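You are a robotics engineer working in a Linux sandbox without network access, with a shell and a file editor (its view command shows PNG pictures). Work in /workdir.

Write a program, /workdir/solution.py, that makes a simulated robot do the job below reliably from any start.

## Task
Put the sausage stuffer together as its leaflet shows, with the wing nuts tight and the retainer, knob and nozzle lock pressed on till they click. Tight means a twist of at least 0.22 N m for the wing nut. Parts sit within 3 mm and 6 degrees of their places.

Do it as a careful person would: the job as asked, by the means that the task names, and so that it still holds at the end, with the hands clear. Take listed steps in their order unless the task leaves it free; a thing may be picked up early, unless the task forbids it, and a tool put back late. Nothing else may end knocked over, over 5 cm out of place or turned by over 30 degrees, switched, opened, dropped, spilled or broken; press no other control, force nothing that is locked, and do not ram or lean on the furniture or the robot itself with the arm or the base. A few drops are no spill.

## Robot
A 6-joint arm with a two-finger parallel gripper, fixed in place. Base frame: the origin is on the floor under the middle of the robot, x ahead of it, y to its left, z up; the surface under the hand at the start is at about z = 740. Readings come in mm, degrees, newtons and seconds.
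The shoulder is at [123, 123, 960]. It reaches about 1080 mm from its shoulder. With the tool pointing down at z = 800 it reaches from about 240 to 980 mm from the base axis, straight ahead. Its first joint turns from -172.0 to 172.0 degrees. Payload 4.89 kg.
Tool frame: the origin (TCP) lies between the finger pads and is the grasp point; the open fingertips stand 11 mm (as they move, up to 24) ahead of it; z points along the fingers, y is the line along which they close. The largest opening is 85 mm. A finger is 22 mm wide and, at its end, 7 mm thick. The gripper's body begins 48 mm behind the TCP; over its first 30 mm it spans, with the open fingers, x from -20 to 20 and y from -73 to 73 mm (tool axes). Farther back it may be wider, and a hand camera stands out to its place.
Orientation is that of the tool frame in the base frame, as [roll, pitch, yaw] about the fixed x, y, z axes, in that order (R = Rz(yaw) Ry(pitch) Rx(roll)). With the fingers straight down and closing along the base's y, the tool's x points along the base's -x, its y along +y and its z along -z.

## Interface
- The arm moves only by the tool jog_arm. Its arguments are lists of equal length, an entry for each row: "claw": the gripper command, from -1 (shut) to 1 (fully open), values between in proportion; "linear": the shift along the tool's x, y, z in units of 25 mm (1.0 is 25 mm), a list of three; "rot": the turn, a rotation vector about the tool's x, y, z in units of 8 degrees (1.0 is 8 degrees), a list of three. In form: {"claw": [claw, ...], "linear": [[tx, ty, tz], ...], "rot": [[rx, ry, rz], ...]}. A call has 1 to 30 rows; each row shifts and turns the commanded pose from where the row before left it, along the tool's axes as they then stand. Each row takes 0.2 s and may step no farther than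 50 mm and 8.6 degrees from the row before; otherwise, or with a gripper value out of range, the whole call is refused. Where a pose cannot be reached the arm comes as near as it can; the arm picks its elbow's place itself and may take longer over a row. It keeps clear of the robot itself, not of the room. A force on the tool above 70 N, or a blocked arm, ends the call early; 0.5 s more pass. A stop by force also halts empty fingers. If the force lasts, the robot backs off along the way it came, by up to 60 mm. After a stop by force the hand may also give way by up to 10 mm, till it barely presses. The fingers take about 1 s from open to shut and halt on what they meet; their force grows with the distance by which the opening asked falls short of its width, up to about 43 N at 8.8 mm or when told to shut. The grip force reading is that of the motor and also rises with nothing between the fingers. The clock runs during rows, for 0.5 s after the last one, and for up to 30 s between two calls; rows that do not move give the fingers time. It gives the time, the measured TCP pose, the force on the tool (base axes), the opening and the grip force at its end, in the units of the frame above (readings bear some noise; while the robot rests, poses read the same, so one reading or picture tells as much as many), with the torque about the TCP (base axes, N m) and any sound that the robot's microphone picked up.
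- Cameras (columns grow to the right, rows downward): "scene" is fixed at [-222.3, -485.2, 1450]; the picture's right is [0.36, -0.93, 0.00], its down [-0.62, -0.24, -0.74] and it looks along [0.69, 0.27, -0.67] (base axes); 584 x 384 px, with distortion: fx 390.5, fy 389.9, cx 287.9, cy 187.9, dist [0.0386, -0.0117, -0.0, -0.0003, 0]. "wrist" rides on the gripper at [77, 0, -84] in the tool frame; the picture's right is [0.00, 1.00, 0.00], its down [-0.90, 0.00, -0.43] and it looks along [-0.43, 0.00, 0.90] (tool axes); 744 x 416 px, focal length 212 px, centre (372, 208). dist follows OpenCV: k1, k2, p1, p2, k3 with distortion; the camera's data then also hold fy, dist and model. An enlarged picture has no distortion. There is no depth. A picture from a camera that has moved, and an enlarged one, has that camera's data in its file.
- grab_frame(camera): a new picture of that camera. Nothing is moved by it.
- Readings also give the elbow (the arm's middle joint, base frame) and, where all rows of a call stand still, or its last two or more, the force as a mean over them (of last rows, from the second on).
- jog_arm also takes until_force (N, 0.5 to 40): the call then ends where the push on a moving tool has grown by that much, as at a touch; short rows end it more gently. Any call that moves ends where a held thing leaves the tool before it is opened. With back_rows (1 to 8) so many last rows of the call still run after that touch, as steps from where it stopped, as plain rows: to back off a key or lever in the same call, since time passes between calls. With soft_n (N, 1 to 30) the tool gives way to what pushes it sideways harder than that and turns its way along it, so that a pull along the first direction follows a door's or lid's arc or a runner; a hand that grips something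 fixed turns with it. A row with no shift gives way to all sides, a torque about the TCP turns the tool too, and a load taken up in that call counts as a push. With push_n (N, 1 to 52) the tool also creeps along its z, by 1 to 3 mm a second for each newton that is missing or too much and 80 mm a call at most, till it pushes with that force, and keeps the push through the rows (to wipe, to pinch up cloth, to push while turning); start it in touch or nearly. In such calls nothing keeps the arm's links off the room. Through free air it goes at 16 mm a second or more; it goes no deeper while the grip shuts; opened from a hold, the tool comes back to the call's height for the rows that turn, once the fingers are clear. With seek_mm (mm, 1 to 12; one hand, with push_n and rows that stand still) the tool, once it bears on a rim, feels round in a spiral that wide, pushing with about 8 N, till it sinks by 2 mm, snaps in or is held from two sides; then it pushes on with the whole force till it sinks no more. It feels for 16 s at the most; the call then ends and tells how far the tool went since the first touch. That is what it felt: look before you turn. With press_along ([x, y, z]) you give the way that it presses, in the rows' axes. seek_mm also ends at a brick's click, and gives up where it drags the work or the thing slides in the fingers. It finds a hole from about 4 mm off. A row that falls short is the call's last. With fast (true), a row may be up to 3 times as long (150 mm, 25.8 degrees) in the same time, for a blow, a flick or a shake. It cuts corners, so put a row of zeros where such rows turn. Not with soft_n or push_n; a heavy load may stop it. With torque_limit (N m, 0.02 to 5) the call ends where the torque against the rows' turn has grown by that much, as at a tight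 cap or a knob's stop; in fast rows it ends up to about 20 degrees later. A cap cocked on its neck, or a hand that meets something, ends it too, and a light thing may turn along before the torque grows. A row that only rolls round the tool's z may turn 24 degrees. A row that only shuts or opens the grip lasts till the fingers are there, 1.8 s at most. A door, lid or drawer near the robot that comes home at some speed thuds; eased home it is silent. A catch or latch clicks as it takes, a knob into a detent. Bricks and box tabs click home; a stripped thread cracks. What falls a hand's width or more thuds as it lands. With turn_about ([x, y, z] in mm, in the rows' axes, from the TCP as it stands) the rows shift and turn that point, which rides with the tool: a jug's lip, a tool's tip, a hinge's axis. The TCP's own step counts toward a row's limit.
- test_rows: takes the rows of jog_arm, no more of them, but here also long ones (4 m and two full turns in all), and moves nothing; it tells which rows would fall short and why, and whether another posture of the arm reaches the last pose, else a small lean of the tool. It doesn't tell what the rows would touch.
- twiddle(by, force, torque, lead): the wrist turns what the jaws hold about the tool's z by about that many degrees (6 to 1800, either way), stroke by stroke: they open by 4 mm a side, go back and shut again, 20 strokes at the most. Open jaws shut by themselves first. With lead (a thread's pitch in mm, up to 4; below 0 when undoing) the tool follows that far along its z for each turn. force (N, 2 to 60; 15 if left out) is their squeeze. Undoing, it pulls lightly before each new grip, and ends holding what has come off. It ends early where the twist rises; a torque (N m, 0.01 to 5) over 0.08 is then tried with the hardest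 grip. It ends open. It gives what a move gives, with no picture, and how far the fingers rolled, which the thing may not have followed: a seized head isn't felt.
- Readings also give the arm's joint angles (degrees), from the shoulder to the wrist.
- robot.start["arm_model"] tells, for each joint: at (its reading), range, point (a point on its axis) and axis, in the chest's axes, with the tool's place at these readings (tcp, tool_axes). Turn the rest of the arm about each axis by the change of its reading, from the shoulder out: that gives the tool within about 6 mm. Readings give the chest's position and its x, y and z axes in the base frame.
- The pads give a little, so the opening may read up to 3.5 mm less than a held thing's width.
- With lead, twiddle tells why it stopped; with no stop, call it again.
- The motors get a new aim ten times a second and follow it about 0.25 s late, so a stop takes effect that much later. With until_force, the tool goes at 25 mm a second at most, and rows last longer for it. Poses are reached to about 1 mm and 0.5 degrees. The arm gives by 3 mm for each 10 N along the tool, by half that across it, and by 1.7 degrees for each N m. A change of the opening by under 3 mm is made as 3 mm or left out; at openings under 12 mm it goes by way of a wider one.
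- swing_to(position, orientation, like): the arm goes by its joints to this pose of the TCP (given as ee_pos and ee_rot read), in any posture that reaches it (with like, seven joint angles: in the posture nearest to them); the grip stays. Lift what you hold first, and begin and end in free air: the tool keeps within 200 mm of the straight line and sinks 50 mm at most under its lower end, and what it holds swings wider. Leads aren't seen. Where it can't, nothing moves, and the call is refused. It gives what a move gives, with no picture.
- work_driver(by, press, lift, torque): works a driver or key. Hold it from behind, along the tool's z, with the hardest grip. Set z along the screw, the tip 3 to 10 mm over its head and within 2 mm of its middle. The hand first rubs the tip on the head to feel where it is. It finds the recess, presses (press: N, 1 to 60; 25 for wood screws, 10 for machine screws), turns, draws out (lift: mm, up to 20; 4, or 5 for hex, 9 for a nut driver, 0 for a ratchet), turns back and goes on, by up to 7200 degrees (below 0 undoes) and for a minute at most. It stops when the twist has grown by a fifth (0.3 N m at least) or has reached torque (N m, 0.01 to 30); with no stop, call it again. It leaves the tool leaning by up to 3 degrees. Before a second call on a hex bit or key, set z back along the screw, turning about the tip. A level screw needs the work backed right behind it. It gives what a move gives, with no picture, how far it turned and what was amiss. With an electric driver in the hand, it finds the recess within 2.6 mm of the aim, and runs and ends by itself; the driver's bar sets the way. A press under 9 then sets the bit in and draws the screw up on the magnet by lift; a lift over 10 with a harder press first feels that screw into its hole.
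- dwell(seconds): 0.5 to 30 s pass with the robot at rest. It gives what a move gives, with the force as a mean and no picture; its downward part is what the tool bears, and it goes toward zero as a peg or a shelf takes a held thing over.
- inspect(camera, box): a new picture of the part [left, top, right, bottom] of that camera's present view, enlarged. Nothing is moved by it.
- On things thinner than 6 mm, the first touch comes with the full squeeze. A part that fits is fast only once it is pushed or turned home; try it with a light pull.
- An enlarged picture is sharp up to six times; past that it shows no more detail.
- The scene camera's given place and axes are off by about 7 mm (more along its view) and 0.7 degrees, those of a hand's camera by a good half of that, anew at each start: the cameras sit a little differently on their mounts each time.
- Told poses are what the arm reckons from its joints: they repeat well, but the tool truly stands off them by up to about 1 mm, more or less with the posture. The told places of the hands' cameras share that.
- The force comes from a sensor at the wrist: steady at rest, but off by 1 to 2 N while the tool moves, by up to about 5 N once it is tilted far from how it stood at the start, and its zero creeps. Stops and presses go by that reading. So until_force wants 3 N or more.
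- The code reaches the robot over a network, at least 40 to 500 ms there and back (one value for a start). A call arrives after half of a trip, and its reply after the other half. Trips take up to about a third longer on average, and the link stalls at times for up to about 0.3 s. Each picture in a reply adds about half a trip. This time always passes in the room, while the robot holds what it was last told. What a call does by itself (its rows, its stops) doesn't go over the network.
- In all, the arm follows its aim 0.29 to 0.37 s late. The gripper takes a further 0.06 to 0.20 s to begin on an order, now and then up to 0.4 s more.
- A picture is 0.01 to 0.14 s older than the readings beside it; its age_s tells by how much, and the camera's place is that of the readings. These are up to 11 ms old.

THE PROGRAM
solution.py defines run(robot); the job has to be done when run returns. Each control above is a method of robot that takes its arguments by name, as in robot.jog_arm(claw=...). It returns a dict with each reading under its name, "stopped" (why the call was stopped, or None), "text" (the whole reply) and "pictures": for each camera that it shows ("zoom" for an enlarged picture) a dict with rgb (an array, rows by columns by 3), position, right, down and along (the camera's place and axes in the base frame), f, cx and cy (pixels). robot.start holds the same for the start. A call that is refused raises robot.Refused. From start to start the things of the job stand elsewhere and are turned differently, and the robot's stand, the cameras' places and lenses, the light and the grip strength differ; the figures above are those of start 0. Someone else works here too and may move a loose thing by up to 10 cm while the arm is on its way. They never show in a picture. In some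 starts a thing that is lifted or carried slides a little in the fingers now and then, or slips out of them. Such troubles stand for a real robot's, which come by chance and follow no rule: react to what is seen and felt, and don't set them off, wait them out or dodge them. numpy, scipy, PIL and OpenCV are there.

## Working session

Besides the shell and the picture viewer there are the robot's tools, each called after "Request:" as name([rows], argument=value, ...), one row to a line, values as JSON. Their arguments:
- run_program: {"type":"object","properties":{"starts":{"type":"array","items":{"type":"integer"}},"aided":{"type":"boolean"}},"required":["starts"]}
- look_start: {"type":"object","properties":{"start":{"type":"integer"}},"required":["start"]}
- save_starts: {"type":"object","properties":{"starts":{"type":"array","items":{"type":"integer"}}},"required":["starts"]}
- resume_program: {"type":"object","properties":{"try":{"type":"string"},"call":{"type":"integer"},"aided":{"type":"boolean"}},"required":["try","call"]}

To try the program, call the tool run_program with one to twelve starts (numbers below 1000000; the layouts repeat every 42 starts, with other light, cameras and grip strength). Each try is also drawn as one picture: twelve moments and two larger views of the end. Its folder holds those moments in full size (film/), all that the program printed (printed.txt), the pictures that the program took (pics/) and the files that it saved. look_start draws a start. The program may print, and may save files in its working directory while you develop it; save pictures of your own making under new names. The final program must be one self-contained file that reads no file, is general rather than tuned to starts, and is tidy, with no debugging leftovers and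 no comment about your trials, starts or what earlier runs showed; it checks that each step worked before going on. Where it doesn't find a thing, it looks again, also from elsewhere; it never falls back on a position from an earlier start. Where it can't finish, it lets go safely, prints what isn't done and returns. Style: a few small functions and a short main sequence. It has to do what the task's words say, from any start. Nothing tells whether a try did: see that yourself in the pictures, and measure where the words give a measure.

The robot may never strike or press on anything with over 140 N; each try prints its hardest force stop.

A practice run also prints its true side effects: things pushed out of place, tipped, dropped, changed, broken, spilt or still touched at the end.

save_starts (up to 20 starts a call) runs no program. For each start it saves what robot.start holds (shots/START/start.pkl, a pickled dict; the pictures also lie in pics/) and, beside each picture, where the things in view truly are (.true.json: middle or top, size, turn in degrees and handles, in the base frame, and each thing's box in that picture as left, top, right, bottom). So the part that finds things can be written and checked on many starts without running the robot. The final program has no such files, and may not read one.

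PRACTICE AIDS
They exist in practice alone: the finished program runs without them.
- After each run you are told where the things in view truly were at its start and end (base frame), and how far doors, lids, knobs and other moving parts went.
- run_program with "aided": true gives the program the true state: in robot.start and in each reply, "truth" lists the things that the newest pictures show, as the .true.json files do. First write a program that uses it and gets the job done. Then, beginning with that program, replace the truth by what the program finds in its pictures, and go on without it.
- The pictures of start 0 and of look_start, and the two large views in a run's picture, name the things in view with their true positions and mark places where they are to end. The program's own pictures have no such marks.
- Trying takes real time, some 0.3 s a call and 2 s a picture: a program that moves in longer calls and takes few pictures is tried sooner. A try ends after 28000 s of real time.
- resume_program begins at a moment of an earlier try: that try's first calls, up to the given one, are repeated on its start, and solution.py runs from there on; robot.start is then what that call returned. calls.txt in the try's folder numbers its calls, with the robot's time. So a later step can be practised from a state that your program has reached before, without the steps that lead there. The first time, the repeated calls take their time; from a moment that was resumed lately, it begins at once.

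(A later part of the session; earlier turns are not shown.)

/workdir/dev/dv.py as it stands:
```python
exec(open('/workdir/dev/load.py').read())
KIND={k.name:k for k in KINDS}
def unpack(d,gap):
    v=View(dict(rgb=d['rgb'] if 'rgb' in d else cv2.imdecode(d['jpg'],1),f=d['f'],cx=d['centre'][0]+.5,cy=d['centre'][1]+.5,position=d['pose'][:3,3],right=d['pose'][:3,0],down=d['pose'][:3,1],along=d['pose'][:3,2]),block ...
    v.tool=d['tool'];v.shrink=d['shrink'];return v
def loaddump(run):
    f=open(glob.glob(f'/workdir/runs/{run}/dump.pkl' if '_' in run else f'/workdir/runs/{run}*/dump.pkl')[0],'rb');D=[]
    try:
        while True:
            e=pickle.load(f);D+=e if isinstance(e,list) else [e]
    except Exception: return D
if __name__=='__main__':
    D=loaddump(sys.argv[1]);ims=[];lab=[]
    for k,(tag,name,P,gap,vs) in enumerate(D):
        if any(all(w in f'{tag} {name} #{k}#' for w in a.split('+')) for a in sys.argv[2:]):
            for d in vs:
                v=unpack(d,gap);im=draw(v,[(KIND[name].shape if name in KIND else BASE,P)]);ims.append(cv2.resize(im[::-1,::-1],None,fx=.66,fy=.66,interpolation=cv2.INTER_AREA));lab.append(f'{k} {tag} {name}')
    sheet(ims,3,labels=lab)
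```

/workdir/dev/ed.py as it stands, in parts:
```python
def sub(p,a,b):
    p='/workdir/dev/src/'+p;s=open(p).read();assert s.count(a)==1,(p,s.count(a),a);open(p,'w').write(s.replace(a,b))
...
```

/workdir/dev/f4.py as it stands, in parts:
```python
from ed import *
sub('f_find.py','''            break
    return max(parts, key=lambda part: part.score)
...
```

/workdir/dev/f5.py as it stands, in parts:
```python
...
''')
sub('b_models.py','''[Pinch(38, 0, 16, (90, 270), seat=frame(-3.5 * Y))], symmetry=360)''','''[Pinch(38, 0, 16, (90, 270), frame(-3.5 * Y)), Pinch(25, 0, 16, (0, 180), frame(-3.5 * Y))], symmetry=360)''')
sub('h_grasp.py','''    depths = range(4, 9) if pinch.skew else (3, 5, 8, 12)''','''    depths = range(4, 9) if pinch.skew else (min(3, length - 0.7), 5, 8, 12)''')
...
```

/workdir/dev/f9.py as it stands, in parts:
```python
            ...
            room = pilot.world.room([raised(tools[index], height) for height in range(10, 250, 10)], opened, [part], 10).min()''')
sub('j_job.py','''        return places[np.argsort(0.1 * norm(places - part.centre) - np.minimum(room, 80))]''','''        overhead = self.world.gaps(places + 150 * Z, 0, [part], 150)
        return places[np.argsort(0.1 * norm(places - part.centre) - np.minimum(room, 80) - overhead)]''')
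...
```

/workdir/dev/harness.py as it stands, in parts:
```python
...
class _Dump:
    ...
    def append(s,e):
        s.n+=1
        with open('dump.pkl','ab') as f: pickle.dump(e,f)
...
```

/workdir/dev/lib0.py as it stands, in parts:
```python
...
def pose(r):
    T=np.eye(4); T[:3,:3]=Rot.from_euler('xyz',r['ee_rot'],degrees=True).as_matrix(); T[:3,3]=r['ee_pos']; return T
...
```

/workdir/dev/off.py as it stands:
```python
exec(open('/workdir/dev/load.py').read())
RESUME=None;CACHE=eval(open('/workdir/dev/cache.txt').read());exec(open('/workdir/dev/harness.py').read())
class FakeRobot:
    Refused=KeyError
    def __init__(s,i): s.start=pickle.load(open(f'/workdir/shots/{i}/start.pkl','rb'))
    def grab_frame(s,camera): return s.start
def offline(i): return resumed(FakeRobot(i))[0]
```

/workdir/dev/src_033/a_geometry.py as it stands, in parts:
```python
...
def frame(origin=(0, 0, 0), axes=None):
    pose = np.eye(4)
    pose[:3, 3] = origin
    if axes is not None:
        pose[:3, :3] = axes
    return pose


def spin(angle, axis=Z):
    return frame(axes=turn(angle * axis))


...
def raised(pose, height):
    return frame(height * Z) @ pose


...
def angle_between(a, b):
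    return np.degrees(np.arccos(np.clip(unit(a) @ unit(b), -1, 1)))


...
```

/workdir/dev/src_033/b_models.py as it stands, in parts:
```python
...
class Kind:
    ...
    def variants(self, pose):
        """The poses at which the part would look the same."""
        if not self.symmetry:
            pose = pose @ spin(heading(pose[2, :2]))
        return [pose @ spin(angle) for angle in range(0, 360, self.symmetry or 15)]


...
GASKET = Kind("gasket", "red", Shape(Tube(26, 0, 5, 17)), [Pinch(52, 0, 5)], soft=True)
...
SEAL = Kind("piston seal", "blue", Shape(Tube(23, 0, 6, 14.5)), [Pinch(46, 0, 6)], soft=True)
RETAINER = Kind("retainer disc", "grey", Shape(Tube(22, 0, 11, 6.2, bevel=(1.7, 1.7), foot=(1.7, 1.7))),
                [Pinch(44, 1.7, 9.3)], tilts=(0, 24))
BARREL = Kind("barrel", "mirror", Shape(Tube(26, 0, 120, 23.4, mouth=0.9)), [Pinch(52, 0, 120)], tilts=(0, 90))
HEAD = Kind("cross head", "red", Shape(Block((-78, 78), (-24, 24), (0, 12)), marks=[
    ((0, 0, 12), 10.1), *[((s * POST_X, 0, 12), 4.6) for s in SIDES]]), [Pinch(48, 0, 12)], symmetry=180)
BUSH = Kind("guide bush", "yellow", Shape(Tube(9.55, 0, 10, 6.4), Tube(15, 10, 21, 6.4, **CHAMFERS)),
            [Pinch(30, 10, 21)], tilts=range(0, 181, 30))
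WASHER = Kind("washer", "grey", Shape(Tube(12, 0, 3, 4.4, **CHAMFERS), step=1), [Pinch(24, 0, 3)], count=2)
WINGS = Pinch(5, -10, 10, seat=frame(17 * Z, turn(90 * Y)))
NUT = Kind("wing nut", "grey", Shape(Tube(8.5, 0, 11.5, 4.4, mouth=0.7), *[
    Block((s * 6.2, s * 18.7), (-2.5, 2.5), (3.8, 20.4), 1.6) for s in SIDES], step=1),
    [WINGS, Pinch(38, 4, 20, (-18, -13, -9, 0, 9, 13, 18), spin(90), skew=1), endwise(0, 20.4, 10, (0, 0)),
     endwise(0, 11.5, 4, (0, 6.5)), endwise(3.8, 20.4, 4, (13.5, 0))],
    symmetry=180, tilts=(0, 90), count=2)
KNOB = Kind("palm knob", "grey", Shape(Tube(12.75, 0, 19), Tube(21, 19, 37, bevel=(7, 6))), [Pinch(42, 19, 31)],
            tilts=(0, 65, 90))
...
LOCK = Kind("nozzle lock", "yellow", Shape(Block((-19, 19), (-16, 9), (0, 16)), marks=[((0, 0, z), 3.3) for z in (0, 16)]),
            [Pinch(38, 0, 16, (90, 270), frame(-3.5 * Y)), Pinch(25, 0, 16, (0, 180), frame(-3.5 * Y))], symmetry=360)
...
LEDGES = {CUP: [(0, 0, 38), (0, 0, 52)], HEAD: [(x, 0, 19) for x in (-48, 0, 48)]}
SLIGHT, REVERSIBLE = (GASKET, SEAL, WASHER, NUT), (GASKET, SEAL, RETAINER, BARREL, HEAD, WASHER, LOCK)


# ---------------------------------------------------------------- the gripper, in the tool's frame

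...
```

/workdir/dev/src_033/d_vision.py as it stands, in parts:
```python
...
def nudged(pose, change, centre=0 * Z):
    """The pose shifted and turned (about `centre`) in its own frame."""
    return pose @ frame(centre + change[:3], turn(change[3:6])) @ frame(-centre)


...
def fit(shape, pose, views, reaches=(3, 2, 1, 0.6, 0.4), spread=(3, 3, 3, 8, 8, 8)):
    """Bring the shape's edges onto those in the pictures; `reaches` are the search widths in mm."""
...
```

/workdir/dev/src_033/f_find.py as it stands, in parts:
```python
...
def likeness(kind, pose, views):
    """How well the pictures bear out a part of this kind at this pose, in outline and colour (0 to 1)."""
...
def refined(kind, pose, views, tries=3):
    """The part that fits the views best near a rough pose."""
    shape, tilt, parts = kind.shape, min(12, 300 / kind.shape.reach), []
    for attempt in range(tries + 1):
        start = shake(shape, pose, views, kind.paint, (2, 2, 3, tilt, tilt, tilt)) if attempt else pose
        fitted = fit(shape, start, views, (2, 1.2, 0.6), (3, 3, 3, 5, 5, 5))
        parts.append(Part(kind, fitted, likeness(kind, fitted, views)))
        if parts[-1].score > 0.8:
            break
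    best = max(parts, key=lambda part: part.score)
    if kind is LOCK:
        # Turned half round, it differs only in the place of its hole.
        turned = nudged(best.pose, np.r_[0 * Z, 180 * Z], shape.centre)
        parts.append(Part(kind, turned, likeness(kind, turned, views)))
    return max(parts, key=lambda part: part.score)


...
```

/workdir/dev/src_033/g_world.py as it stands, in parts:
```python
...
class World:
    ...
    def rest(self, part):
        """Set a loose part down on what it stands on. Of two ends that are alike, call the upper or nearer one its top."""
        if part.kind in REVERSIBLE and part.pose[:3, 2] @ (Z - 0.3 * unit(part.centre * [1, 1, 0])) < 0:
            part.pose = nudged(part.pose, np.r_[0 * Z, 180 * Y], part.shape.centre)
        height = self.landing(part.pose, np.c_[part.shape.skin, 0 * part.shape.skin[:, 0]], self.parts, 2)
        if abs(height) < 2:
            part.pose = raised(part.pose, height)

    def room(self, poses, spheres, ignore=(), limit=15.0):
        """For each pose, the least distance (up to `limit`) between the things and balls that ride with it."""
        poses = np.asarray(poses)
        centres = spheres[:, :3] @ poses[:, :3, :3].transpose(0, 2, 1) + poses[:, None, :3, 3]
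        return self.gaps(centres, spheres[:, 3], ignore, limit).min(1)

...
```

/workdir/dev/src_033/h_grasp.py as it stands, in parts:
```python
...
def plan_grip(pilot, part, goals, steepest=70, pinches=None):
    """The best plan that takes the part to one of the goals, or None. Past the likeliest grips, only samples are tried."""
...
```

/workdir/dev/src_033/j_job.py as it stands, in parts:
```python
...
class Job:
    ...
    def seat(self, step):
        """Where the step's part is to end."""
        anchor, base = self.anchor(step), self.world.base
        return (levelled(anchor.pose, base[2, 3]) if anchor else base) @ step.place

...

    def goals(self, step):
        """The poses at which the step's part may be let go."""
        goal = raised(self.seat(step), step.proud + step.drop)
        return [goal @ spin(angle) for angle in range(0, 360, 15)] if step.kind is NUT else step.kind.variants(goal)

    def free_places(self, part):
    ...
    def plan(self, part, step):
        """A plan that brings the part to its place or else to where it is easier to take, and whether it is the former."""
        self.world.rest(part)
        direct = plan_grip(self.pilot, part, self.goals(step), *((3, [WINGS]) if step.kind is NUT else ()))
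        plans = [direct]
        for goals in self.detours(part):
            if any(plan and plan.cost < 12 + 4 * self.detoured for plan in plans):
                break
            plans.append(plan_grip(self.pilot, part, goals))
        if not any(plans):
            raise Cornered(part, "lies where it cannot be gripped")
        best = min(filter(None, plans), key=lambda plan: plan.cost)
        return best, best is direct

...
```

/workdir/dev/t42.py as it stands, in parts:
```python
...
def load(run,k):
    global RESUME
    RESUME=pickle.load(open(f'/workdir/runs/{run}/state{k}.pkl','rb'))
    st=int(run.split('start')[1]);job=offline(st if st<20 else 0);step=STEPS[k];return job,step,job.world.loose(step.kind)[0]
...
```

```bash
cd /workdir; grep -n -A28 "== 7 guide" runs/033_start26/printed.txt | cut -c1-220; for r in runs/033_* runs/030_*; do echo $r; sed -n '/== 3 piston/,/== 4 ret/p' $r/printed.txt | grep -E "lower|result" | head -3 | cut -c1-150; done
```

```text
162:== 7 guide bush 940.5 cpu 93
163-  #62 confirm palm knob 0.88 moved [ 0.1  0.5 -0.1] tilt 0.0 at [238.3  -0.8  -5.4] TRUE-est [ 0.2 -0.7 -0.8] tilt 0/0
164-  #63 confirm wide nozzle 0.85 moved [ 0.3 -0.   0.4] tilt 0.6 at [374.5  -3.7  -4.6] TRUE-est [-0.6 -0.3 -1.6] tilt 0/1
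165-  #64 locate guide bush 0.94 moved [ 0.4 -0.1  0.5] tilt 0.0 at [415.5  91.   -5.1] TRUE-est [-0.1  0.4 -1.2] tilt 0/0
166-  plan True 2.6 w 30 tilt 0 origin in tool [ 0.    0.   35.94]
167-  #65 confirm guide bush 0.89 moved [-0.3  0.1  0. ] tilt 0.1 at [415.6  90.8  -5.5] TRUE-est [ 0.2  0.3 -0.8] tilt 0/0
168-  at pick -5.5 [-0.7  -0.15  0.24] [0.5, -0.9, 0.0] 29.6 36.1
169-  #66 watch [0.92 0.87] [ 0.1  0.1 -0.2  0.1  0.   0. ] gap 29.6 36.3 TRUE-est [-0.  -0.3 -0.7] tilt 0/0
170-     slid 0.0 [ 0.   0.  -0.1] 0.0
171-Trying again: the guide bush slipped out of the fingers.
172-  survey 325 -65 ['guide bush'] 985.4
173-  survey 0 -45 ['guide bush'] 1015.7
174-  survey -325 -65 ['guide bush'] 1048.5
175-  survey 380 70 ['guide bush'] 1083.9
176-  found 0 guide bush 0.8 [474. 126. -14.] 1
177-  #67 confirm wide nozzle 0.90 moved [ 0.1  0.1 -0.8] tilt 0.1 at [374.5  -3.5  -5.8] TRUE-est [-0.3 -0.5 -0.4] tilt 0/0
178-  #68 locate guide bush 0.73 moved [ 0.   0.4 -0.3] tilt 0.0 at [473.4 126.1 -24.9] TRUE-est [ 0.2 -0.9  8.6] tilt 180/0
179-  plan True 2.7 w 30 tilt 0 origin in tool [ 0.   0.  36.6]
180-  #69 confirm guide bush 0.70 moved [ 0.1  0.1 -0.4] tilt 0.1 at [473.3 126.1 -25.3] TRUE-est [ 0.1 -1.   9. ] tilt 180/0
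181-  at pick -4.7 [0.08 0.02 0.28] [0.4, -0.6, 0.2] 28.9 35.4
182-  #70 watch [0.75 0.61] [-0.1  0.1 -0.   0.1 -0.5  0. ] gap 28.9 35.0 TRUE-est [ 0.3 -0.9  9.6] tilt 180/0
183-     slid 0.1 [-0.1  0.  -0. ] -0.5
184-  #71 watch [0.74 0.7 ] [-0.3  0.   0.6 -0.2  0.2 -0. ] gap 28.9 34.9 TRUE-est [ 0.3 -0.2  8.6] tilt 180/0
185-     slid 0.1 [-0.2  0.   0.4] 0.2
186-  #72 watch [0.76 0.7 ] [-0.3  0.   0.6 -0.1  0.2 -0. ] gap 28.9 34.8 TRUE-est [ 0.8 -0.6  9.4] tilt 180/0
187-     slid 0.1 [-0.2  0.   0.4] 0.2
188-  lower 0.6 at [ -0.8  -0.1 159.6] off [-0.17  0.24] [0.3, -0.1, 0.2] True 28.9 None
189-  #73 locate guide bush 0.80 moved [ 0.1 -0.1  0.2] tilt 0.0 at [ -0.7   0.3 159.2] TRUE-est [ 1.  -0.7  9.7] tilt 180/0
190-  result True [0.03 0.1  0.23] 0.0
runs/033_start20
  lower -0.3 at [ 0.4  0.7 46.2] off [-0.29 -0.7 ] [-0.7, -2.2, -0.5] False 45.2 None
  result True [-0.1  -0.54 -0.53] 0.0
runs/033_start21
  lower -1.3 at [-0.3 -0.4 45.2] off [-0.12 -0.18] [-0.4, 2.7, 0.0] False 45.5 None
  result True [-0.25 -0.36 -1.55] 0.0
runs/033_start22
  lower 1.0 at [-0.8 -0.3 47.5] off [-0.38 -0.04] [0.7, -0.6, 0.3] True 45.2 None
  result True [ 0.19 -0.67 -0.38] 0.0
runs/033_start23
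  lower -0.4 at [ 0.1 -0.2 46.1] off [-0.59  0.15] [0.7, 0.0, 2.9] False 45.2 None
  result True [-0.1  -0.9  -0.54] 0.0
runs/033_start24
  lower 0.6 at [-239.7  -84.8   -5.2] off [-0.04 -0.16] [0.4, -0.5, 3.5] False 35.3 None
  result False [ 222.5  -121.59  -50.21] 0.0
  lower -0.1 at [-239.6  -85.4   -5.9] off [-0.53  0.21] [0.6, -0.3, 0.1] True 35.3 None
runs/033_start25
  lower 1.4 at [ 1.5 -0.7 47.9] off [-0.38  0.04] [-0.6, 0.2, -0.2] True 45.9 None
  result True [ 0.14  0.14 -0.54] 0.0
runs/033_start26
  lower -0.8 at [ 0.3  0.3 45.7] off [-0.27 -0.39] [0.6, 0.7, 1.2] False 45.2 None
  result True [-0.12  0.17 -0.89] 0.0
runs/033_start27
  lower -0.3 at [-0.5 -1.4 46.2] off [0.06 0.28] [1.5, -0.8, 3.6] False 46.1 None
  result True [ 0.37 -0.42 -0.48] 0.0
runs/033_start28
  lower 0.4 at [-0.5 -0.9 46.9] off [0.01 0.62] [-0.3, 0.2, 2.3] False 45.1 None
  result True [-0.56  0.11 -0.65] 0.0
runs/033_start29
  lower 0.2 at [-202.4  -91.4   -5.9] off [ 0.13 -0.52] [0.3, 0.7, 1.6] False 34.0 None
  result False [ -79.61 -207.51  -50.3 ] 0.0
  lower 0.1 at [-202.8  -92.    -6. ] off [0.04 0.16] [-1.1, 0.1, 3.2] False 35.9 None
runs/030_start10
  lower 1.3 at [ 1.1  0.8 47.8] off [-0.19 -0.32] [0.8, -0.3, 1.6] True 45.6 None
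  result True [0.71 0.1  0.11] 0.0
runs/030_start12
  lower 0.4 at [ 0.3 -0.1 46.9] off [0.58 0.23] [-0.3, -0.4, 1.9] False 45.6 None
  result True [ 0.06  0.   -1.05] 0.0
runs/030_start15
  lower 0.3 at [ 0.2 -0.  46.8] off [0.19 0.19] [0.3, 1.1, 2.7] False 46.0 None
  result True [-0.57 -0.33 -0.4 ] 0.0
runs/030_start17
  lower 0.8 at [-0.6 -0.1 47.3] off [-0.51  0.84] [2.9, -0.6, 0.1] True 45.5 None
  result True [-0.97 -0.6   1.7 ] 5.2
runs/030_start18
  lower 0.1 at [ 0.6 -0.5 46.6] off [0.18 0.  ] [-2.7, -0.5, 1.7] True 45.5 None
  result False [ 2.46 -1.38 -1.74] 4.6
  result True [ 0.02  0.27 -0.84] 0.0
runs/030_start2
  lower -0.4 at [ 0.2 -0.5 46.1] off [-0.12  0.05] [0.2, -1.6, 3.0] False 45.2 None
  result True [-0.09 -0.59 -0.6 ] 0.0
runs/030_start4
  lower 0.5 at [-1.1  0.2 47. ] off [ 0.06 -0.09] [-1.4, -1.5, 3.9] False 46.1 None
  result True [-0.31 -0.56 -1.22] 0.0
runs/030_start6
  lower 1.8 at [-0.5 -1.2 48.3] off [-0.03  0.79] [0.7, 0.9, 2.9] True 45.2 None
  result True [-0.72 -0.47  1.96] 5.6
runs/030_start7
  lower -0.5 at [-0.4  0.6 46. ] off [-0.23 -0.33] [0.0, -0.9, -0.9] False 45.6 None
  result True [ 0.22 -0.26 -1.28] 0.0
runs/030_start9
  lower 0.1 at [-0.1 -0.2 46.6] off [0.02 0.1 ] [0.3, -3.5, 3.2] False 45.4 None
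  result True [ 0.35  0.33 -0.66] 0.0
```

```bash
cd /workdir/dev; cat > t44.py <<'EOF'
exec(open('/workdir/dev/dv.py').read().split("if __name__")[0])
import glob
TW={'guide bush':(15.5*Z,X),'palm knob':(25*Z,X),'wing nut':(12.1*Z,X),'outlet cup':(24*Z,Y)}
res={}
for run in sorted(glob.glob('/workdir/runs/033_*'))+sorted(glob.glob('/workdir/runs/030_*'))[:4]:
    run=run.split('/')[-1];D=loaddump(run);n={}
    for k,(tag,name,P,gap,vs) in enumerate(D):
        if name in TW and tag in('locate','confirm') and (n.get((name,tag),0)<3 or (run=='033_start26' and name=='guide bush')):
            n[name,tag]=n.get((name,tag),0)+1
            V=[unpack(d,gap) for d in vs];K=KIND[name];T=nudged(P,np.r_[0*Z,180*TW[name][1]],TW[name][0])
            T2=fit(K.shape,T,V,(2,1.2,.6),(3,3,3,5,5,5))
            a,b,c=likeness(K,P,V),likeness(K,T,V),likeness(K,T2,V)
            res.setdefault((name,tag),[]).append((a,b,c))
            if max(b,c)>a-0.08: print(run,k,name,tag,round(a,2),round(b,2),round(c,2),'tilt',round(angle_between(P[:3,2],Z)),flush=True)
for k,v in res.items(): v=np.array(v);print(k,len(v),v.mean(0).round(2),(v[:,0]-v[:,2]).min().round(2))
EOF
OMP_NUM_THREADS=1 timeout 560 python3 t44.py
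```

```text
033_start20 6 outlet cup confirm 0.76 0.46 0.68 tilt 1
033_start21 60 guide bush locate 0.02 0.02 0.02 tilt 33
033_start21 97 wing nut confirm 0.82 0.68 0.8 tilt 87
033_start23 1 outlet cup confirm 0.78 0.43 0.72 tilt 1
033_start23 42 outlet cup locate 0.63 0.58 0.58 tilt 0
033_start23 61 guide bush locate 0.02 0.02 0.02 tilt 57
033_start24 3 wing nut locate 0.28 0.29 0.28 tilt 44
033_start24 10 outlet cup confirm 0.62 0.56 0.7 tilt 1
033_start25 48 outlet cup locate 0.65 0.62 0.63 tilt 0
033_start26 68 guide bush locate 0.74 0.85 0.89 tilt 0
033_start26 69 guide bush confirm 0.7 0.85 0.86 tilt 0
033_start26 73 guide bush locate 0.69 0.7 0.74 tilt 0
033_start26 96 wing nut confirm 0.85 0.63 0.8 tilt 90
033_start28 87 wing nut confirm 0.7 0.52 0.62 tilt 88
030_start17 7 outlet cup locate 0.22 0.21 0.21 tilt 17
('wing nut', 'locate') 40 [0.8  0.51 0.52] -0.0
('palm knob', 'confirm') 33 [0.87 0.58 0.59] 0.18
('outlet cup', 'confirm') 30 [0.74 0.48 0.58] -0.08
('outlet cup', 'locate') 32 [0.76 0.55 0.56] 0.01
('guide bush', 'locate') 27 [0.77 0.61 0.61] -0.15
('guide bush', 'confirm') 13 [0.88 0.65 0.66] -0.16
('wing nut', 'confirm') 36 [0.8  0.54 0.58] 0.02
('palm knob', 'locate') 22 [0.9  0.59 0.6 ] 0.22
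```

```bash
cd /workdir/dev; cat > f11.py <<'EOF'
from ed import *
sub('b_models.py','''SLIGHT, REVERSIBLE = (GASKET, SEAL, WASHER, NUT), (GASKET, SEAL, RETAINER, BARREL, HEAD, WASHER, LOCK)
''','''SLIGHT, REVERSIBLE = (GASKET, SEAL, WASHER, NUT), (GASKET, SEAL, RETAINER, BARREL, HEAD, WASHER, LOCK)
# Half turns (axis, pivot) after which a part looks much the same although it is the wrong way round.
HALF_TURNS = {BUSH: (X, 15.5 * Z), KNOB: (X, 25 * Z), NUT: (X, 12.1 * Z), LOCK: (Z, LOCK.shape.centre)}
''')
sub('f_find.py','''    best = max(parts, key=lambda part: part.score)
    if kind is LOCK:
        # Turned half round, it differs only in the place of its hole.
        turned = nudged(best.pose, np.r_[0 * Z, 180 * Z], shape.centre)
''','''    if kind in HALF_TURNS:
        axis, pivot = HALF_TURNS[kind]
        turned = nudged(max(parts, key=lambda part: part.score).pose, np.r_[0 * Z, 180 * axis], pivot)
''')
sub('j_job.py','''    def goals(self, step):
        """The poses at which the step's part may be let go."""
        goal = raised(self.seat(step), step.proud + step.drop)
        return [goal @ spin(angle) for angle in range(0, 360, 15)] if step.kind is NUT else step.kind.variants(goal)
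''','''    def direct_plan(self, part, step):
        """A plan that brings the part to its place, or None. A part that may drop is let go higher if the fingers need the room."""
        goal = raised(self.seat(step), step.proud + step.drop)
        if step.kind is NUT:
            return plan_grip(self.pilot, part, [goal @ spin(angle) for angle in range(0, 360, 15)], 3, [WINGS])
        plans = (plan_grip(self.pilot, part, step.kind.variants(raised(goal, more))) for more in range(3 if step.drop else 1))
        return next(filter(None, plans), None)
''')
sub('j_job.py','''        direct = plan_grip(self.pilot, part, self.goals(step), *((3, [WINGS]) if step.kind is NUT else ()))
''','''        direct = self.direct_plan(part, step)
''')
EOF
python3 f11.py; cat load.py; cat > t45.py <<'EOF'
import sys;sys.argv.append('-')
exec(open('/workdir/dev/t42.py').read())
import glob,time
runs=sorted(r.split('/')[-1] for r in glob.glob('/workdir/runs/033_*'))
half=int(sys.argv[1]);rng=np.random.default_rng(half)
for run in runs[half::2]:
    out=[]
    for k in range(17):
        if not os.path.exists(f'/workdir/runs/{run}/state{k}.pkl'): continue
        try: job,step,part=load(run,k)
        except IndexError: out.append(f'{k}:-');continue
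        for p in job.world.fitted: p.pose=frame(rng.uniform(-1,1,3)*[.7,.7,.8])@p.pose
        t=time.time();job.world.rest(part);plan=job.direct_plan(part,step)
        out.append(f'{k}:{plan.cost:.0f}'+(f'+{plan.goal[2,3]-job.seat(step)[2,3]-step.drop-step.proud:.0f}' if step.drop else '') if plan else f'{k}:NONE({angle_between(part.pose[:3,2],Z):.0f})')
    print(run,' '.join(out),flush=True)
EOF
sed -i '1a import os' t45.py
(OMP_NUM_THREADS=1 timeout 560 python3 t45.py 0 > o1.txt 2>&1 &  OMP_NUM_THREADS=1 timeout 560 python3 t45.py 1 > o2.txt 2>&1; wait); cat o1.txt o2.txt
```

```text
import glob,pickle,sys,json,time
from PIL import Image,ImageDraw
for _p in sorted(glob.glob('/workdir/dev/src/*.py')): exec(compile(open(_p).read(),_p,'exec'))
np.set_printoptions(suppress=True,linewidth=200,precision=2)
def draw(view,items,gamma=0.7,scale=1):
    im=(255*(view.rgb/255.)**gamma).astype('u1')
    if scale!=1: im=cv2.resize(im,None,fx=scale,fy=scale,interpolation=cv2.INTER_CUBIC)
    for shape,pose in items:
        k=view.visible(shape,pose)
        if len(k):
            for u,v in ((view.project(shape,pose,k)[1]+.5)*scale).astype(int): im[v:v+1+(scale>1),u:u+1+(scale>1)]=(0,255,255)
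    return im
def crop(view,shape,pose,size=300,show=True,pad=.6):
    im=draw(view,[(shape,pose)] if show else [],scale=2);uv=view.locate(carry(pose,shape.skin))*2;c=(uv.min(0)+uv.max(0))/2;r=min((uv.max(0)-uv.min(0)).max()*pad,800)
    return Image.fromarray(im).crop((c[0]-r,c[1]-r,c[0]+r,c[1]+r)).resize((size,size),Image.LANCZOS).rotate(180)
def sheet(ims,cols,out='/workdir/dev/m.png',labels=None):
    ims=[Image.fromarray(i) if isinstance(i,np.ndarray) else i for i in ims]
    w=max(i.width for i in ims);h=max(i.height for i in ims);S=Image.new('RGB',(cols*w,h*((len(ims)+cols-1)//cols)))
    for k,im in enumerate(ims):
        S.paste(im,(k%cols*w,k//cols*h))
        if labels: ImageDraw.Draw(S).text((k%cols*w+3,k//cols*h+2),str(labels[k]),fill=(255,255,0))
    S.save(out)
033_start20 0:2 1:6+0 2:1 3:9+0 4:6 5:2 6:3 7:3 8:5+0 9:5+0 10:NONE(91) 11:NONE(91) 12:1 13:2 14:3 15:1 16:1
033_start22 0:2 1:8+0 2:1 3:9+0 4:5 5:2 6:3 7:3 8:5+0 9:5+0 10:NONE(91) 11:NONE(91) 12:6 13:2 14:3 15:1 16:1
033_start24 0:2 1:8+0 2:1 3:10+0
033_start26 0:1 1:5+0 2:1 3:10+0 4:6 5:3 6:3 7:3 8:5+0 9:5+0 10:NONE(128) 11:NONE(90) 12:1 13:2 14:3 15:1 16:1
033_start28 0:2 1:7+0 2:1 3:9+0 4:5 5:3 6:3 7:3 8:5+0 9:5+0 10:NONE(88) 11:NONE(89) 12:1 13:5 14:3 15:1 16:5
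033_start21 0:1 1:6+0 2:1 3:10+0 4:6 5:3 6:3 7:2 8:5+0 9:5+0 10:NONE(90) 11:NONE(91) 12:1 13:2 14:5 15:1 16:1
033_start23 0:2 1:8+0 2:1 3:9+0 4:6 5:3 6:3 7:3 8:5+0 9:5+0 10:NONE(89) 11:NONE(90) 12:1 13:3 14:3 15:1 16:4
033_start25 0:2 1:6+0 2:1 3:10+0 4:6 5:2 6:3 7:2 8:5+0 9:5+0 10:NONE(89) 11:NONE(91) 12:1 13:6 14:3 15:1 16:1
033_start27 0:1 1:6+0 2:1 3:8+0 4:6 5:2 6:3 7:3 8:5+0 9:5+0 10:NONE(90) 11:NONE(91) 12:1 13:10 14:3 15:1 16:9
033_start29 0:3 1:8+0 2:1 3:9+1
```

```bash
cd /workdir/dev; cat > t46.py <<'EOF'
import sys,os;sys.argv.append('-')
exec(open('/workdir/dev/t42.py').read())
import glob,time
runs=sorted(r.split('/')[-1] for r in glob.glob('/workdir/runs/03[03]_*'))
half=int(sys.argv[1]);rng=np.random.default_rng(half)
for run in runs[half::2]:
    out=[]
    for k in (1,3,3,4,5,8,9,13,14):
        if not os.path.exists(f'/workdir/runs/{run}/state{k}.pkl'): continue
        try: job,step,part=load(run,k)
        except IndexError: out.append(f'{k}:-');continue
        for p in job.world.fitted: p.pose=frame(rng.uniform(-1,1,3)*[1.2,1.2,.5]+[0,0,1.1])@p.pose
        t=time.time();job.world.rest(part);plan=job.direct_plan(part,step)
        out.append(f'{k}:{plan.cost:.0f}'+(f'+{plan.goal[2,3]-job.seat(step)[2,3]-step.drop-step.proud:.0f}' if step.drop else '') if plan else f'{k}:NONE({angle_between(part.pose[:3,2],Z):.0f})')
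    print(run,' '.join(out),flush=True)
EOF
(OMP_NUM_THREADS=1 timeout 560 python3 t46.py 0 > o1.txt 2>&1 &  OMP_NUM_THREADS=1 timeout 560 python3 t46.py 1 > o2.txt 2>&1; wait); cat o1.txt o2.txt
```

```text
030_start10 1:8+0 3:10+2 3:9+2 4:6 5:3 8:5+0 9:5+0 13:9 14:9
030_start15 1:8+0 3:9+1 3:9+2 4:6 5:2 8:5+0 9:5+0 13:2 14:NONE(0)
030_start18 1:8+0 3:10+0 3:9+1 4:6 5:2 8:5+0 9:5+0 13:2 14:4
030_start4 1:7+0 3:9+0 3:10+0 4:5 5:2 8:5+0 9:5+0 13:2 14:3
030_start7 1:8+0 3:10+1 3:10+1 4:6 5:2 8:5+0 9:6+0 13:2 14:3
033_start20 1:8+1 3:9+2 3:10+1 4:7 5:2 8:5+0 9:5+0 13:2 14:3
033_start22 1:8+0 3:10+1 3:9+1 4:6 5:2 8:5+0 9:6+0 13:2 14:4
033_start24 1:8+1 3:9+2 3:9+2
033_start26 1:9+0 3:11+0 3:11+0 4:6 5:2 8:5+0 9:5+0 13:2 14:3
033_start28 1:8+0 3:14+1 3:9+2 4:6 5:2 8:5+0 9:5+0 13:5 14:3
030_start12 1:8+0 3:10+1 3:10+1 4:7 5:2 8:5+0 9:6+0
030_start17 1:8+0 3:10+1 3:9+1 4:8 5:2 8:5+0 9:5+0 13:2 14:3
030_start2 1:8+0 3:9+1 3:9+2 4:7 5:2 8:5+0 9:5+0 13:2 14:NONE(1)
030_start6 1:9+0 3:10+1 3:9+2 4:7 5:2 8:5+0 9:6+0 13:2 14:3
030_start9 1:8+1 3:10+1 3:9+1 4:7 5:2 8:5+0 9:5+0 13:2 14:4
033_start21 1:8+1 3:10+1 3:9+2 4:6 5:3 8:5+0 9:5+0 13:2 14:5
033_start23 1:7+1 3:9+1 3:9+1 4:6 5:3 8:5+0 9:5+0 13:3 14:3
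033_start25 1:8+1 3:10+1 3:11+1 4:6 5:3 8:5+0 9:5+0 13:6 14:3
033_start27 1:8+0 3:9+1 3:9+1 4:7 5:2 8:5+0 9:5+0 13:10 14:3
033_start29 1:8+1 3:11+1 3:10+1
```

```bash
cd /workdir; grep -n -B32 -A12 "barrel does not go in" runs/033_start25/printed.txt | cut -c1-170 | head -70; grep -n -B6 -A3 "no clear way" runs/033_start22/printed.txt | cut -c1-170 | head -50
```

```text
110-  plan True 2.4 w 52 tilt 24 origin in tool [-38.35   0.   101.66]
111-  #41 confirm barrel 0.79 moved [-0.1 -0.   0.7] tilt 0.0 at [-371.2   78.4   -5.2] TRUE-est [-0.5  0.2  0.3] tilt 0/0
112-  at pick -5.5 [ 0.37 -0.03 -0.15] [-0.1, -0.7, 0.0] 52.1 25.2
113-  #42 watch [0.8  0.75] [ 0.4 -0.1 -0.8  0.  -0.1  0. ] gap 52.1 24.7 TRUE-est [0.1 0.  1. ] tilt 0/0
114-     slid 0.1 [ 0.3  0.  -0.7] -0.1
115-  #43 watch [0.81 0.76] [-0.   0.  -0.1 -0.  -0.1 -0. ] gap 52.1 24.5 TRUE-est [0.1 0.1 1.6] tilt 0/0
116-     slid 0.1 [-0.  0. -0.] -0.1
117-  #44 watch [0.92 0.87] [ 0.1 -0.  -0.   0.1  0.1  0. ] gap 52.1 24.2 TRUE-est [-0.3  0.2  0.5] tilt 0/0
118-     slid 0.1 [ 0.1  0.  -0. ] 0.1
119-  lower 8.9 at [ 0.1  0.4 45.9] off [ 0.39 -0.  ] [0.0, -1.4, -2.8] True 52.1 None
120-  #45 watch [0.89 0.83] [ 0.   0.1 -0.  -0.   0.1 -0. ] gap 52.1 25.0 TRUE-est [ 0.  -0.7  1.6] tilt 0/0
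121-     slid 0.1 [0.  0.  0.1] 0.1
122-  lower 8.5 at [-0.5  0.7 45.5] off [0.09 0.21] [-0.1, -1.5, -2.9] True 52.1 None
123-  lower 9.1 at [ 0.4  1.1 46.1] off [0.22 0.18] [0.4, -1.2, -2.4] True 52.1 None
124-  lower 10.0 at [ 1.  -0.3 47. ] off [-0.21  0.66] [1.0, -1.6, -2.8] True 52.1 None
125-  lower 10.0 at [ 1. -1. 47.] off [-0.21  0.4 ] [0.3, -1.6, -3.1] True 52.1 None
126-  lower 10.2 at [ 0.  -1.3 47.2] off [-0.21  0.34] [0.3, -1.7, -2.6] True 52.1 None
127-  lower 8.5 at [-0.4  0.5 45.5] off [ 0.39 -0.57] [0.0, -1.8, -3.1] True 52.1 None
128-  #46 watch [0.89 0.83] [ 0.1  0.  -0.  -0.   0.3 -0. ] gap 52.1 24.6 TRUE-est [-0.1 -0.8  0.2] tilt 0/0
129-     slid 0.2 [0.1 0.  0. ] 0.3
130-  lower 8.4 at [-1.3  1.6 45.4] off [0.29 0.1 ] [-0.2, -1.5, -3.1] True 52.1 None
131-  lower 8.8 at [-0.7  1.4 45.8] off [0.04 1.01] [-0.3, 0.3, -2.8] True 52.1 None
132-  lower 9.6 at [ 1.4  1.3 46.6] off [-0.48  0.27] [0.3, -1.4, -2.0] True 52.1 None
133-  lower 11.1 at [ 2.2  1.2 48.1] off [ 0.11 -0.2 ] [0.5, -1.3, -2.8] True 52.1 None
134-  lower 10.1 at [ 3.  -0.1 47.1] off [-0.39 -0.53] [0.0, -1.2, -2.6] True 52.1 None
135-  lower 11.1 at [ 1.9 -1.1 48.1] off [ 0.09 -0.2 ] [0.2, -1.6, -2.3] True 52.1 None
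136-  #47 watch [0.87 0.82] [ 0.1  0.  -0.2 -0.1  0.2 -0. ] gap 52.1 24.3 TRUE-est [0.4 0.3 1.2] tilt 0/0
137-     slid 0.2 [ 0.   0.  -0.2] 0.2
138-  lower 9.9 at [ 1.2 -1.7 46.9] off [-0.21 -0.53] [0.4, -1.6, -3.1] True 52.1 None
139-  lower 11.0 at [-0.8 -1.4 48. ] off [ 0.41 -0.  ] [-0.4, -2.1, -3.0] True 52.1 None
140-  lower 10.0 at [-1.5 -1.3 47. ] off [-0.23  0.41] [0.1, -2.7, -2.5] True 52.1 None
141-  lower 8.5 at [-1.7  0.3 45.5] off [0.02 0.16] [0.7, -2.6, -2.2] True 52.1 None
142:Trying again: the barrel does not go in.
143-  #48 locate outlet cup 0.76 moved [ 0.5  0.6 -0.4] tilt 0.0 at [-0.4  0.1 -0.8] TRUE-est [ 0.3 -0.3  1. ] tilt 0/0
144-  #49 confirm barrel 0.83 moved [ 0.4 -1.   0. ] tilt 0.1 at [-370.7   79.1   -5.7] TRUE-est [ 0.4 -0.   0.8] tilt 0/0
145-  #50 locate barrel 0.85 moved [-0.  -0.8  0.5] tilt 0.0 at [-370.6   78.7   -5.3] TRUE-est [ 0.7 -0.2  0.4] tilt 0/0
146-  plan True 2.2 w 52 tilt 24 origin in tool [ 38.35   0.   101.66]
147-  #51 confirm barrel 0.89 moved [ 0.2 -0.4  0.4] tilt 0.2 at [-370.4   79.4   -5.5] TRUE-est [0.6 0.1 0.6] tilt 0/0
148-  at pick -5.5 [-0.04  0.2   0.02] [-0.1, -0.7, -0.1] 51.5 24.3
149-  #52 watch [0.87 0.83] [-0.3 -0.2 -0.5  0.  -0.4 -0. ] gap 51.5 24.5 TRUE-est [ 0.5 -0.4  1. ] tilt 0/0
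150-     slid 0.6 [-0.3  0.  -0.6] -0.4
151-  #53 watch [0.89 0.82] [-0.3 -0.   0.1 -0.   0.6  0. ] gap 51.5 23.8 TRUE-est [ 0.2 -0.7  1.2] tilt 0/0
152-     slid 0.5 [-0.2  0.  -0. ] 0.6
153-  #54 watch [0.88 0.83] [-0.1 -0.   0.  -0.  -0.   0. ] gap 51.5 24.2 TRUE-est [-0.8 -0.4  0.9] tilt 0/0
154-     slid 0.1 [-0.1  0.  -0. ] -0.0
176-  lower -0.5 at [-61.7   0.6 174.5] off [ 0.2  -0.62] [-0.4, -0.3, -0.2] False 23.8 None
177-  #70 locate washer 0.93 moved [ 0.  -0.4  0.5] tilt 0.0 at [-61.7   0.3 169.5] TRUE-est [-0.6 -0.7  0.2] tilt 0/0
178-  result True [0.26 0.26 0.49] 0.0
179-== 10 wing nut 985.8 cpu 112
180-  #71 locate wing nut 0.88 moved [-0.7  0.2  0.6] tilt 90.7 at [ 314.6 -190.2    3.2] TRUE-est [-0.2 -0.7 -0.1] tilt 90/91
181-  plan False 8.3 w 38 tilt 67 origin in tool [ 1.03  0.   31.16]
182:Trying again: there is no clear way for the arm.
183:Trying again: there is no clear way for the arm.
184:Trying again: there is no clear way for the arm.
185:Trying again: there is no clear way for the arm.
186-  #72 locate wing nut 0.81 moved [ 0.1 -0.7  0.9] tilt 88.8 at [ 315.  -189.7    3.2] TRUE-est [-0.3 -0.  -0.4] tilt 90/89
187-  plan False 1.6 w 20.4 tilt 1 origin in tool [  0.   -10.2   19.23]
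188-  #73 confirm wing nut 0.72 moved [-0.8 -1.3  2.8] tilt 90.5 at [ 316.5 -189.3    5.5] TRUE-est [ 0.5  1.3 -2.4] tilt 90/90
```

```bash
cd /workdir; sed -n 155,162p runs/033_start25/printed.txt | cut -c1-170; for r in runs/033_* runs/030_*; do echo -n "$r "; sed -n '/== 5 barrel/,/== 6 /p' $r/printed.txt | grep -E "lower" | head -4 | cut -c1-100 | tr '\n' ' '; echo; done; for r in runs/030_start15 runs/030_start2; do sed -n '/== 14 /,/== 15 /p' $r/printed.txt | grep -E "plan|result" | cut -c1-120; done
```

```text
  lower 12.3 at [ 0.3  0.2 49.3] off [-0.38 -0.61] [0.2, -2.1, -2.8] True 51.5 None
  #55 watch [0.85 0.73] [ 0.1  0.  -0.  -0.1  0.3  0. ] gap 51.5 24.0 TRUE-est [-0.3  0.3  0.7] tilt 1/0
     slid 0.2 [0.1 0.  0. ] 0.3
  lower -0.7 at [-1.   0.6 36.3] off [-0.18 -0.01] [0.3, -1.7, -2.3] False 51.5 None
  #56 locate barrel 0.87 moved [ 0.3  0.3 -0.2] tilt 0.0 at [-0.9  0.  36.8] TRUE-est [-0.2 -0.5  0.4] tilt 0/0
  result True [-0.46 -0.02 -0.23] 0.0
== 6 cross head 1111.9 cpu 104
  #57 locate cross head 0.95 moved [0.2 0.3 0.1] tilt 0.0 at [-335.1  -60.1   -5.7] TRUE-est [-0.  -0.3  0.7] tilt 0/0
runs/033_start20   lower -0.5 at [-0.2 -0.3 36.5] off [-0.36  0.6 ] [-1.3, 0.1, -0.2] False 51.2 None 
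runs/033_start21   lower 5.8 at [-0.3 -0.2 42.8] off [ 0.36 -0.15] [-1.3, 0.9, -2.0] True 52.0 None   lower -0.5 at [-1.4  0.1 36.5] off [0.36 0.45] [-2.2, 0.9, 1.5] False 52.0 None 
runs/033_start22   lower -0.6 at [-0.2  0.1 36.4] off [-0.34 -0.15] [0.0, 1.5, -0.9] False 51.5 None 
runs/033_start23   lower 11.7 at [ 0.2  0.9 48.7] off [ 0.13 -0.63] [-0.1, -0.7, -2.1] True 51.2 None   lower 11.7 at [-0.9  1.4 48.7] off [ 0.23 -0.23] [-0.5, -0.3, -2.3] True 51.2 None   lower -0.4 at [-0.5  0.7 36.6] off [-0.03  0.87] [-0.5, -0.6, -2.2] False 51.2 None 
runs/033_start24 
runs/033_start25   lower 8.9 at [ 0.1  0.4 45.9] off [ 0.39 -0.  ] [0.0, -1.4, -2.8] True 52.1 None   lower 8.5 at [-0.5  0.7 45.5] off [0.09 0.21] [-0.1, -1.5, -2.9] True 52.1 None   lower 9.1 at [ 0.4  1.1 46.1] off [0.22 0.18] [0.4, -1.2, -2.4] True 52.1 None   lower 10.0 at [ 1.  -0.3 47. ] off [-0.21  0.66] [1.0, -1.6, -2.8] True 52.1 None 
runs/033_start26   lower 6.3 at [ 0.2 -0.  43.3] off [ 0.21 -0.53] [0.3, 0.1, -1.1] True 52.0 None   lower 8.7 at [-0.5  0.  45.7] off [-0.19 -0.03] [-0.4, 0.1, -1.2] True 52.0 None   lower 9.2 at [ 0.3  0.9 46.2] off [ 0.31 -0.37] [0.3, 0.4, -1.5] True 52.0 None   lower 6.0 at [ 1.1 -0.3 43. ] off [-0.09 -0.07] [0.1, 0.2, -1.5] True 52.0 None 
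runs/033_start27   lower -0.1 at [ 0.9  0.2 36.9] off [-0.63 -0.37] [-1.5, 0.6, 0.8] False 51.8 None 
runs/033_start28   lower -0.9 at [-0.5  0.1 36.1] off [ 0.65 -0.27] [-1.1, 0.4, -1.0] False 52.2 None 
runs/033_start29 
runs/030_start10   lower 6.6 at [ 0.8  0.6 43.6] off [ 0.27 -0.25] [0.4, -0.8, -0.9] True 51.7 None   lower 6.5 at [ 0.3  0.7 43.5] off [-0.33  0.05] [-0.2, -1.0, -1.4] True 51.7 None   lower 9.7 at [ 1.   1.4 46.7] off [ 0.17 -0.08] [0.3, -0.4, -1.6] True 51.7 None   lower 9.2 at [ 1.5  0.9 46.2] off [ 0.47 -0.08] [-0.2, -0.5, -1.6] True 51.7 None 
runs/030_start12   lower -0.9 at [ 1.1 -0.3 36.1] off [-0.67 -0.31] [0.8, 0.4, -1.2] False 52.1 None 
runs/030_start15   lower 8.8 at [ 0.4  0.1 45.8] off [-0.17 -0.11] [-0.8, 1.1, -1.8] True 52.1 None   lower 8.8 at [-0.4  0.6 45.8] off [-0.27  0.09] [-1.6, 1.3, -1.2] True 52.1 None   lower 8.7 at [-0.   0.6 45.7] off [0.03 0.65] [-0.6, 0.8, -0.6] True 52.1 None   lower 8.5 at [ 0.5  0.2 45.5] off [0.35 0.61] [-0.9, 0.9, -1.1] True 52.1 None 
runs/030_start17   lower 8.6 at [-0.8  0.3 45.6] off [-0.25  0.37] [1.7, -0.6, -3.2] True 51.1 None   lower 8.4 at [-1.   0.8 45.4] off [-0.78  0.14] [1.4, -1.1, -2.1] True 51.1 None   lower 9.4 at [-0.5  1.6 46.4] off [-0.08  0.11] [1.6, 0.1, -2.7] True 51.1 None   lower 11.5 at [ 0.8  0.7 48.5] off [-0.65 -0.16] [2.2, 0.1, -2.8] True 51.1 None 
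runs/030_start18   lower 12.3 at [ 1.3 -0.  49.3] off [-0.79 -0.66] [0.3, 0.1, -1.6] True 51.3 None   lower 12.0 at [-0.4  0.3 49. ] off [-0.29  0.34] [0.7, -0.2, -2.2] True 51.3 None   lower 12.7 at [ 0.9  1.5 49.7] off [ 0.11 -0.49] [-0.2, -0.1, -1.9] True 51.3 None   lower -0.6 at [ 0.9 -0.2 36.4] off [-0.09  0.61] [-0.2, -0.2, -1.2] False 51.3 None 
runs/030_start2   lower -0.4 at [ 0.2 -0.1 36.6] off [-0.3  -0.08] [-0.8, -0.5, -0.1] False 51.5 None 
runs/030_start4   lower 9.3 at [ 0.2 -0.5 46.3] off [-0.08 -0.23] [-0.3, -0.4, -1.0] True 51.7 None   lower 8.6 at [ 0.4 -0.  45.6] off [-0.91 -0.65] [-0.8, -0.5, -1.4] True 51.7 None   lower 8.5 at [ 0.3  0.3 45.5] off [-0.08  0.04] [-0.2, -0.4, -1.1] True 51.7 None   lower -0.4 at [ 0.3 -0.2 36.6] off [0.53 0.38] [-0.1, -0.5, -0.4] False 51.7 None 
runs/030_start6   lower -0.6 at [ 0.8  0.3 36.4] off [-0.13 -0.62] [0.0, -0.2, -1.6] False 52.0 None 
runs/030_start7   lower 5.9 at [-0.9  0.5 42.9] off [0.64 0.04] [0.1, -1.1, -2.1] True 51.2 None   lower 8.6 at [-1.3  0.7 45.6] off [0.04 0.14] [-0.1, -0.1, -2.2] True 51.2 None   lower -0.8 at [-0.9  0.9 36.2] off [0.44 0.61] [-0.1, -1.0, -0.3] True 51.2 None 
runs/030_start9   lower 9.2 at [-0.2 -1.2 46.2] off [-0.27  0.52] [-0.1, -2.8, -2.6] True 51.5 None   lower -0.3 at [-1.3  0.  36.7] off [0.41 0.46] [-0.3, -2.8, -0.6] False 51.5 None 
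  plan False 1.7 w 38 tilt 0 origin in tool [ 3.5   0.   26.76]
  result False [288.59  26.95 -37.2 ] 0.0
  plan False 1.7 w 38 tilt 0 origin in tool [-3.5  -0.   26.76]
  result False [288.95  27.79 -37.33] 0.0
  plan True 9.1 w 38 tilt 18 origin in tool [-7.03  0.   28.98]
  result True [0. 0. 0.] 0.0
  plan False 1.7 w 38 tilt 0 origin in tool [-3.5   0.   26.76]
  result False [392.79 -64.82 -37.03] 0.0
  plan True 2.8 w 38 tilt 24 origin in tool [ 2.23  0.   28.36]
  result True [0. 0. 0.] 0.0
```

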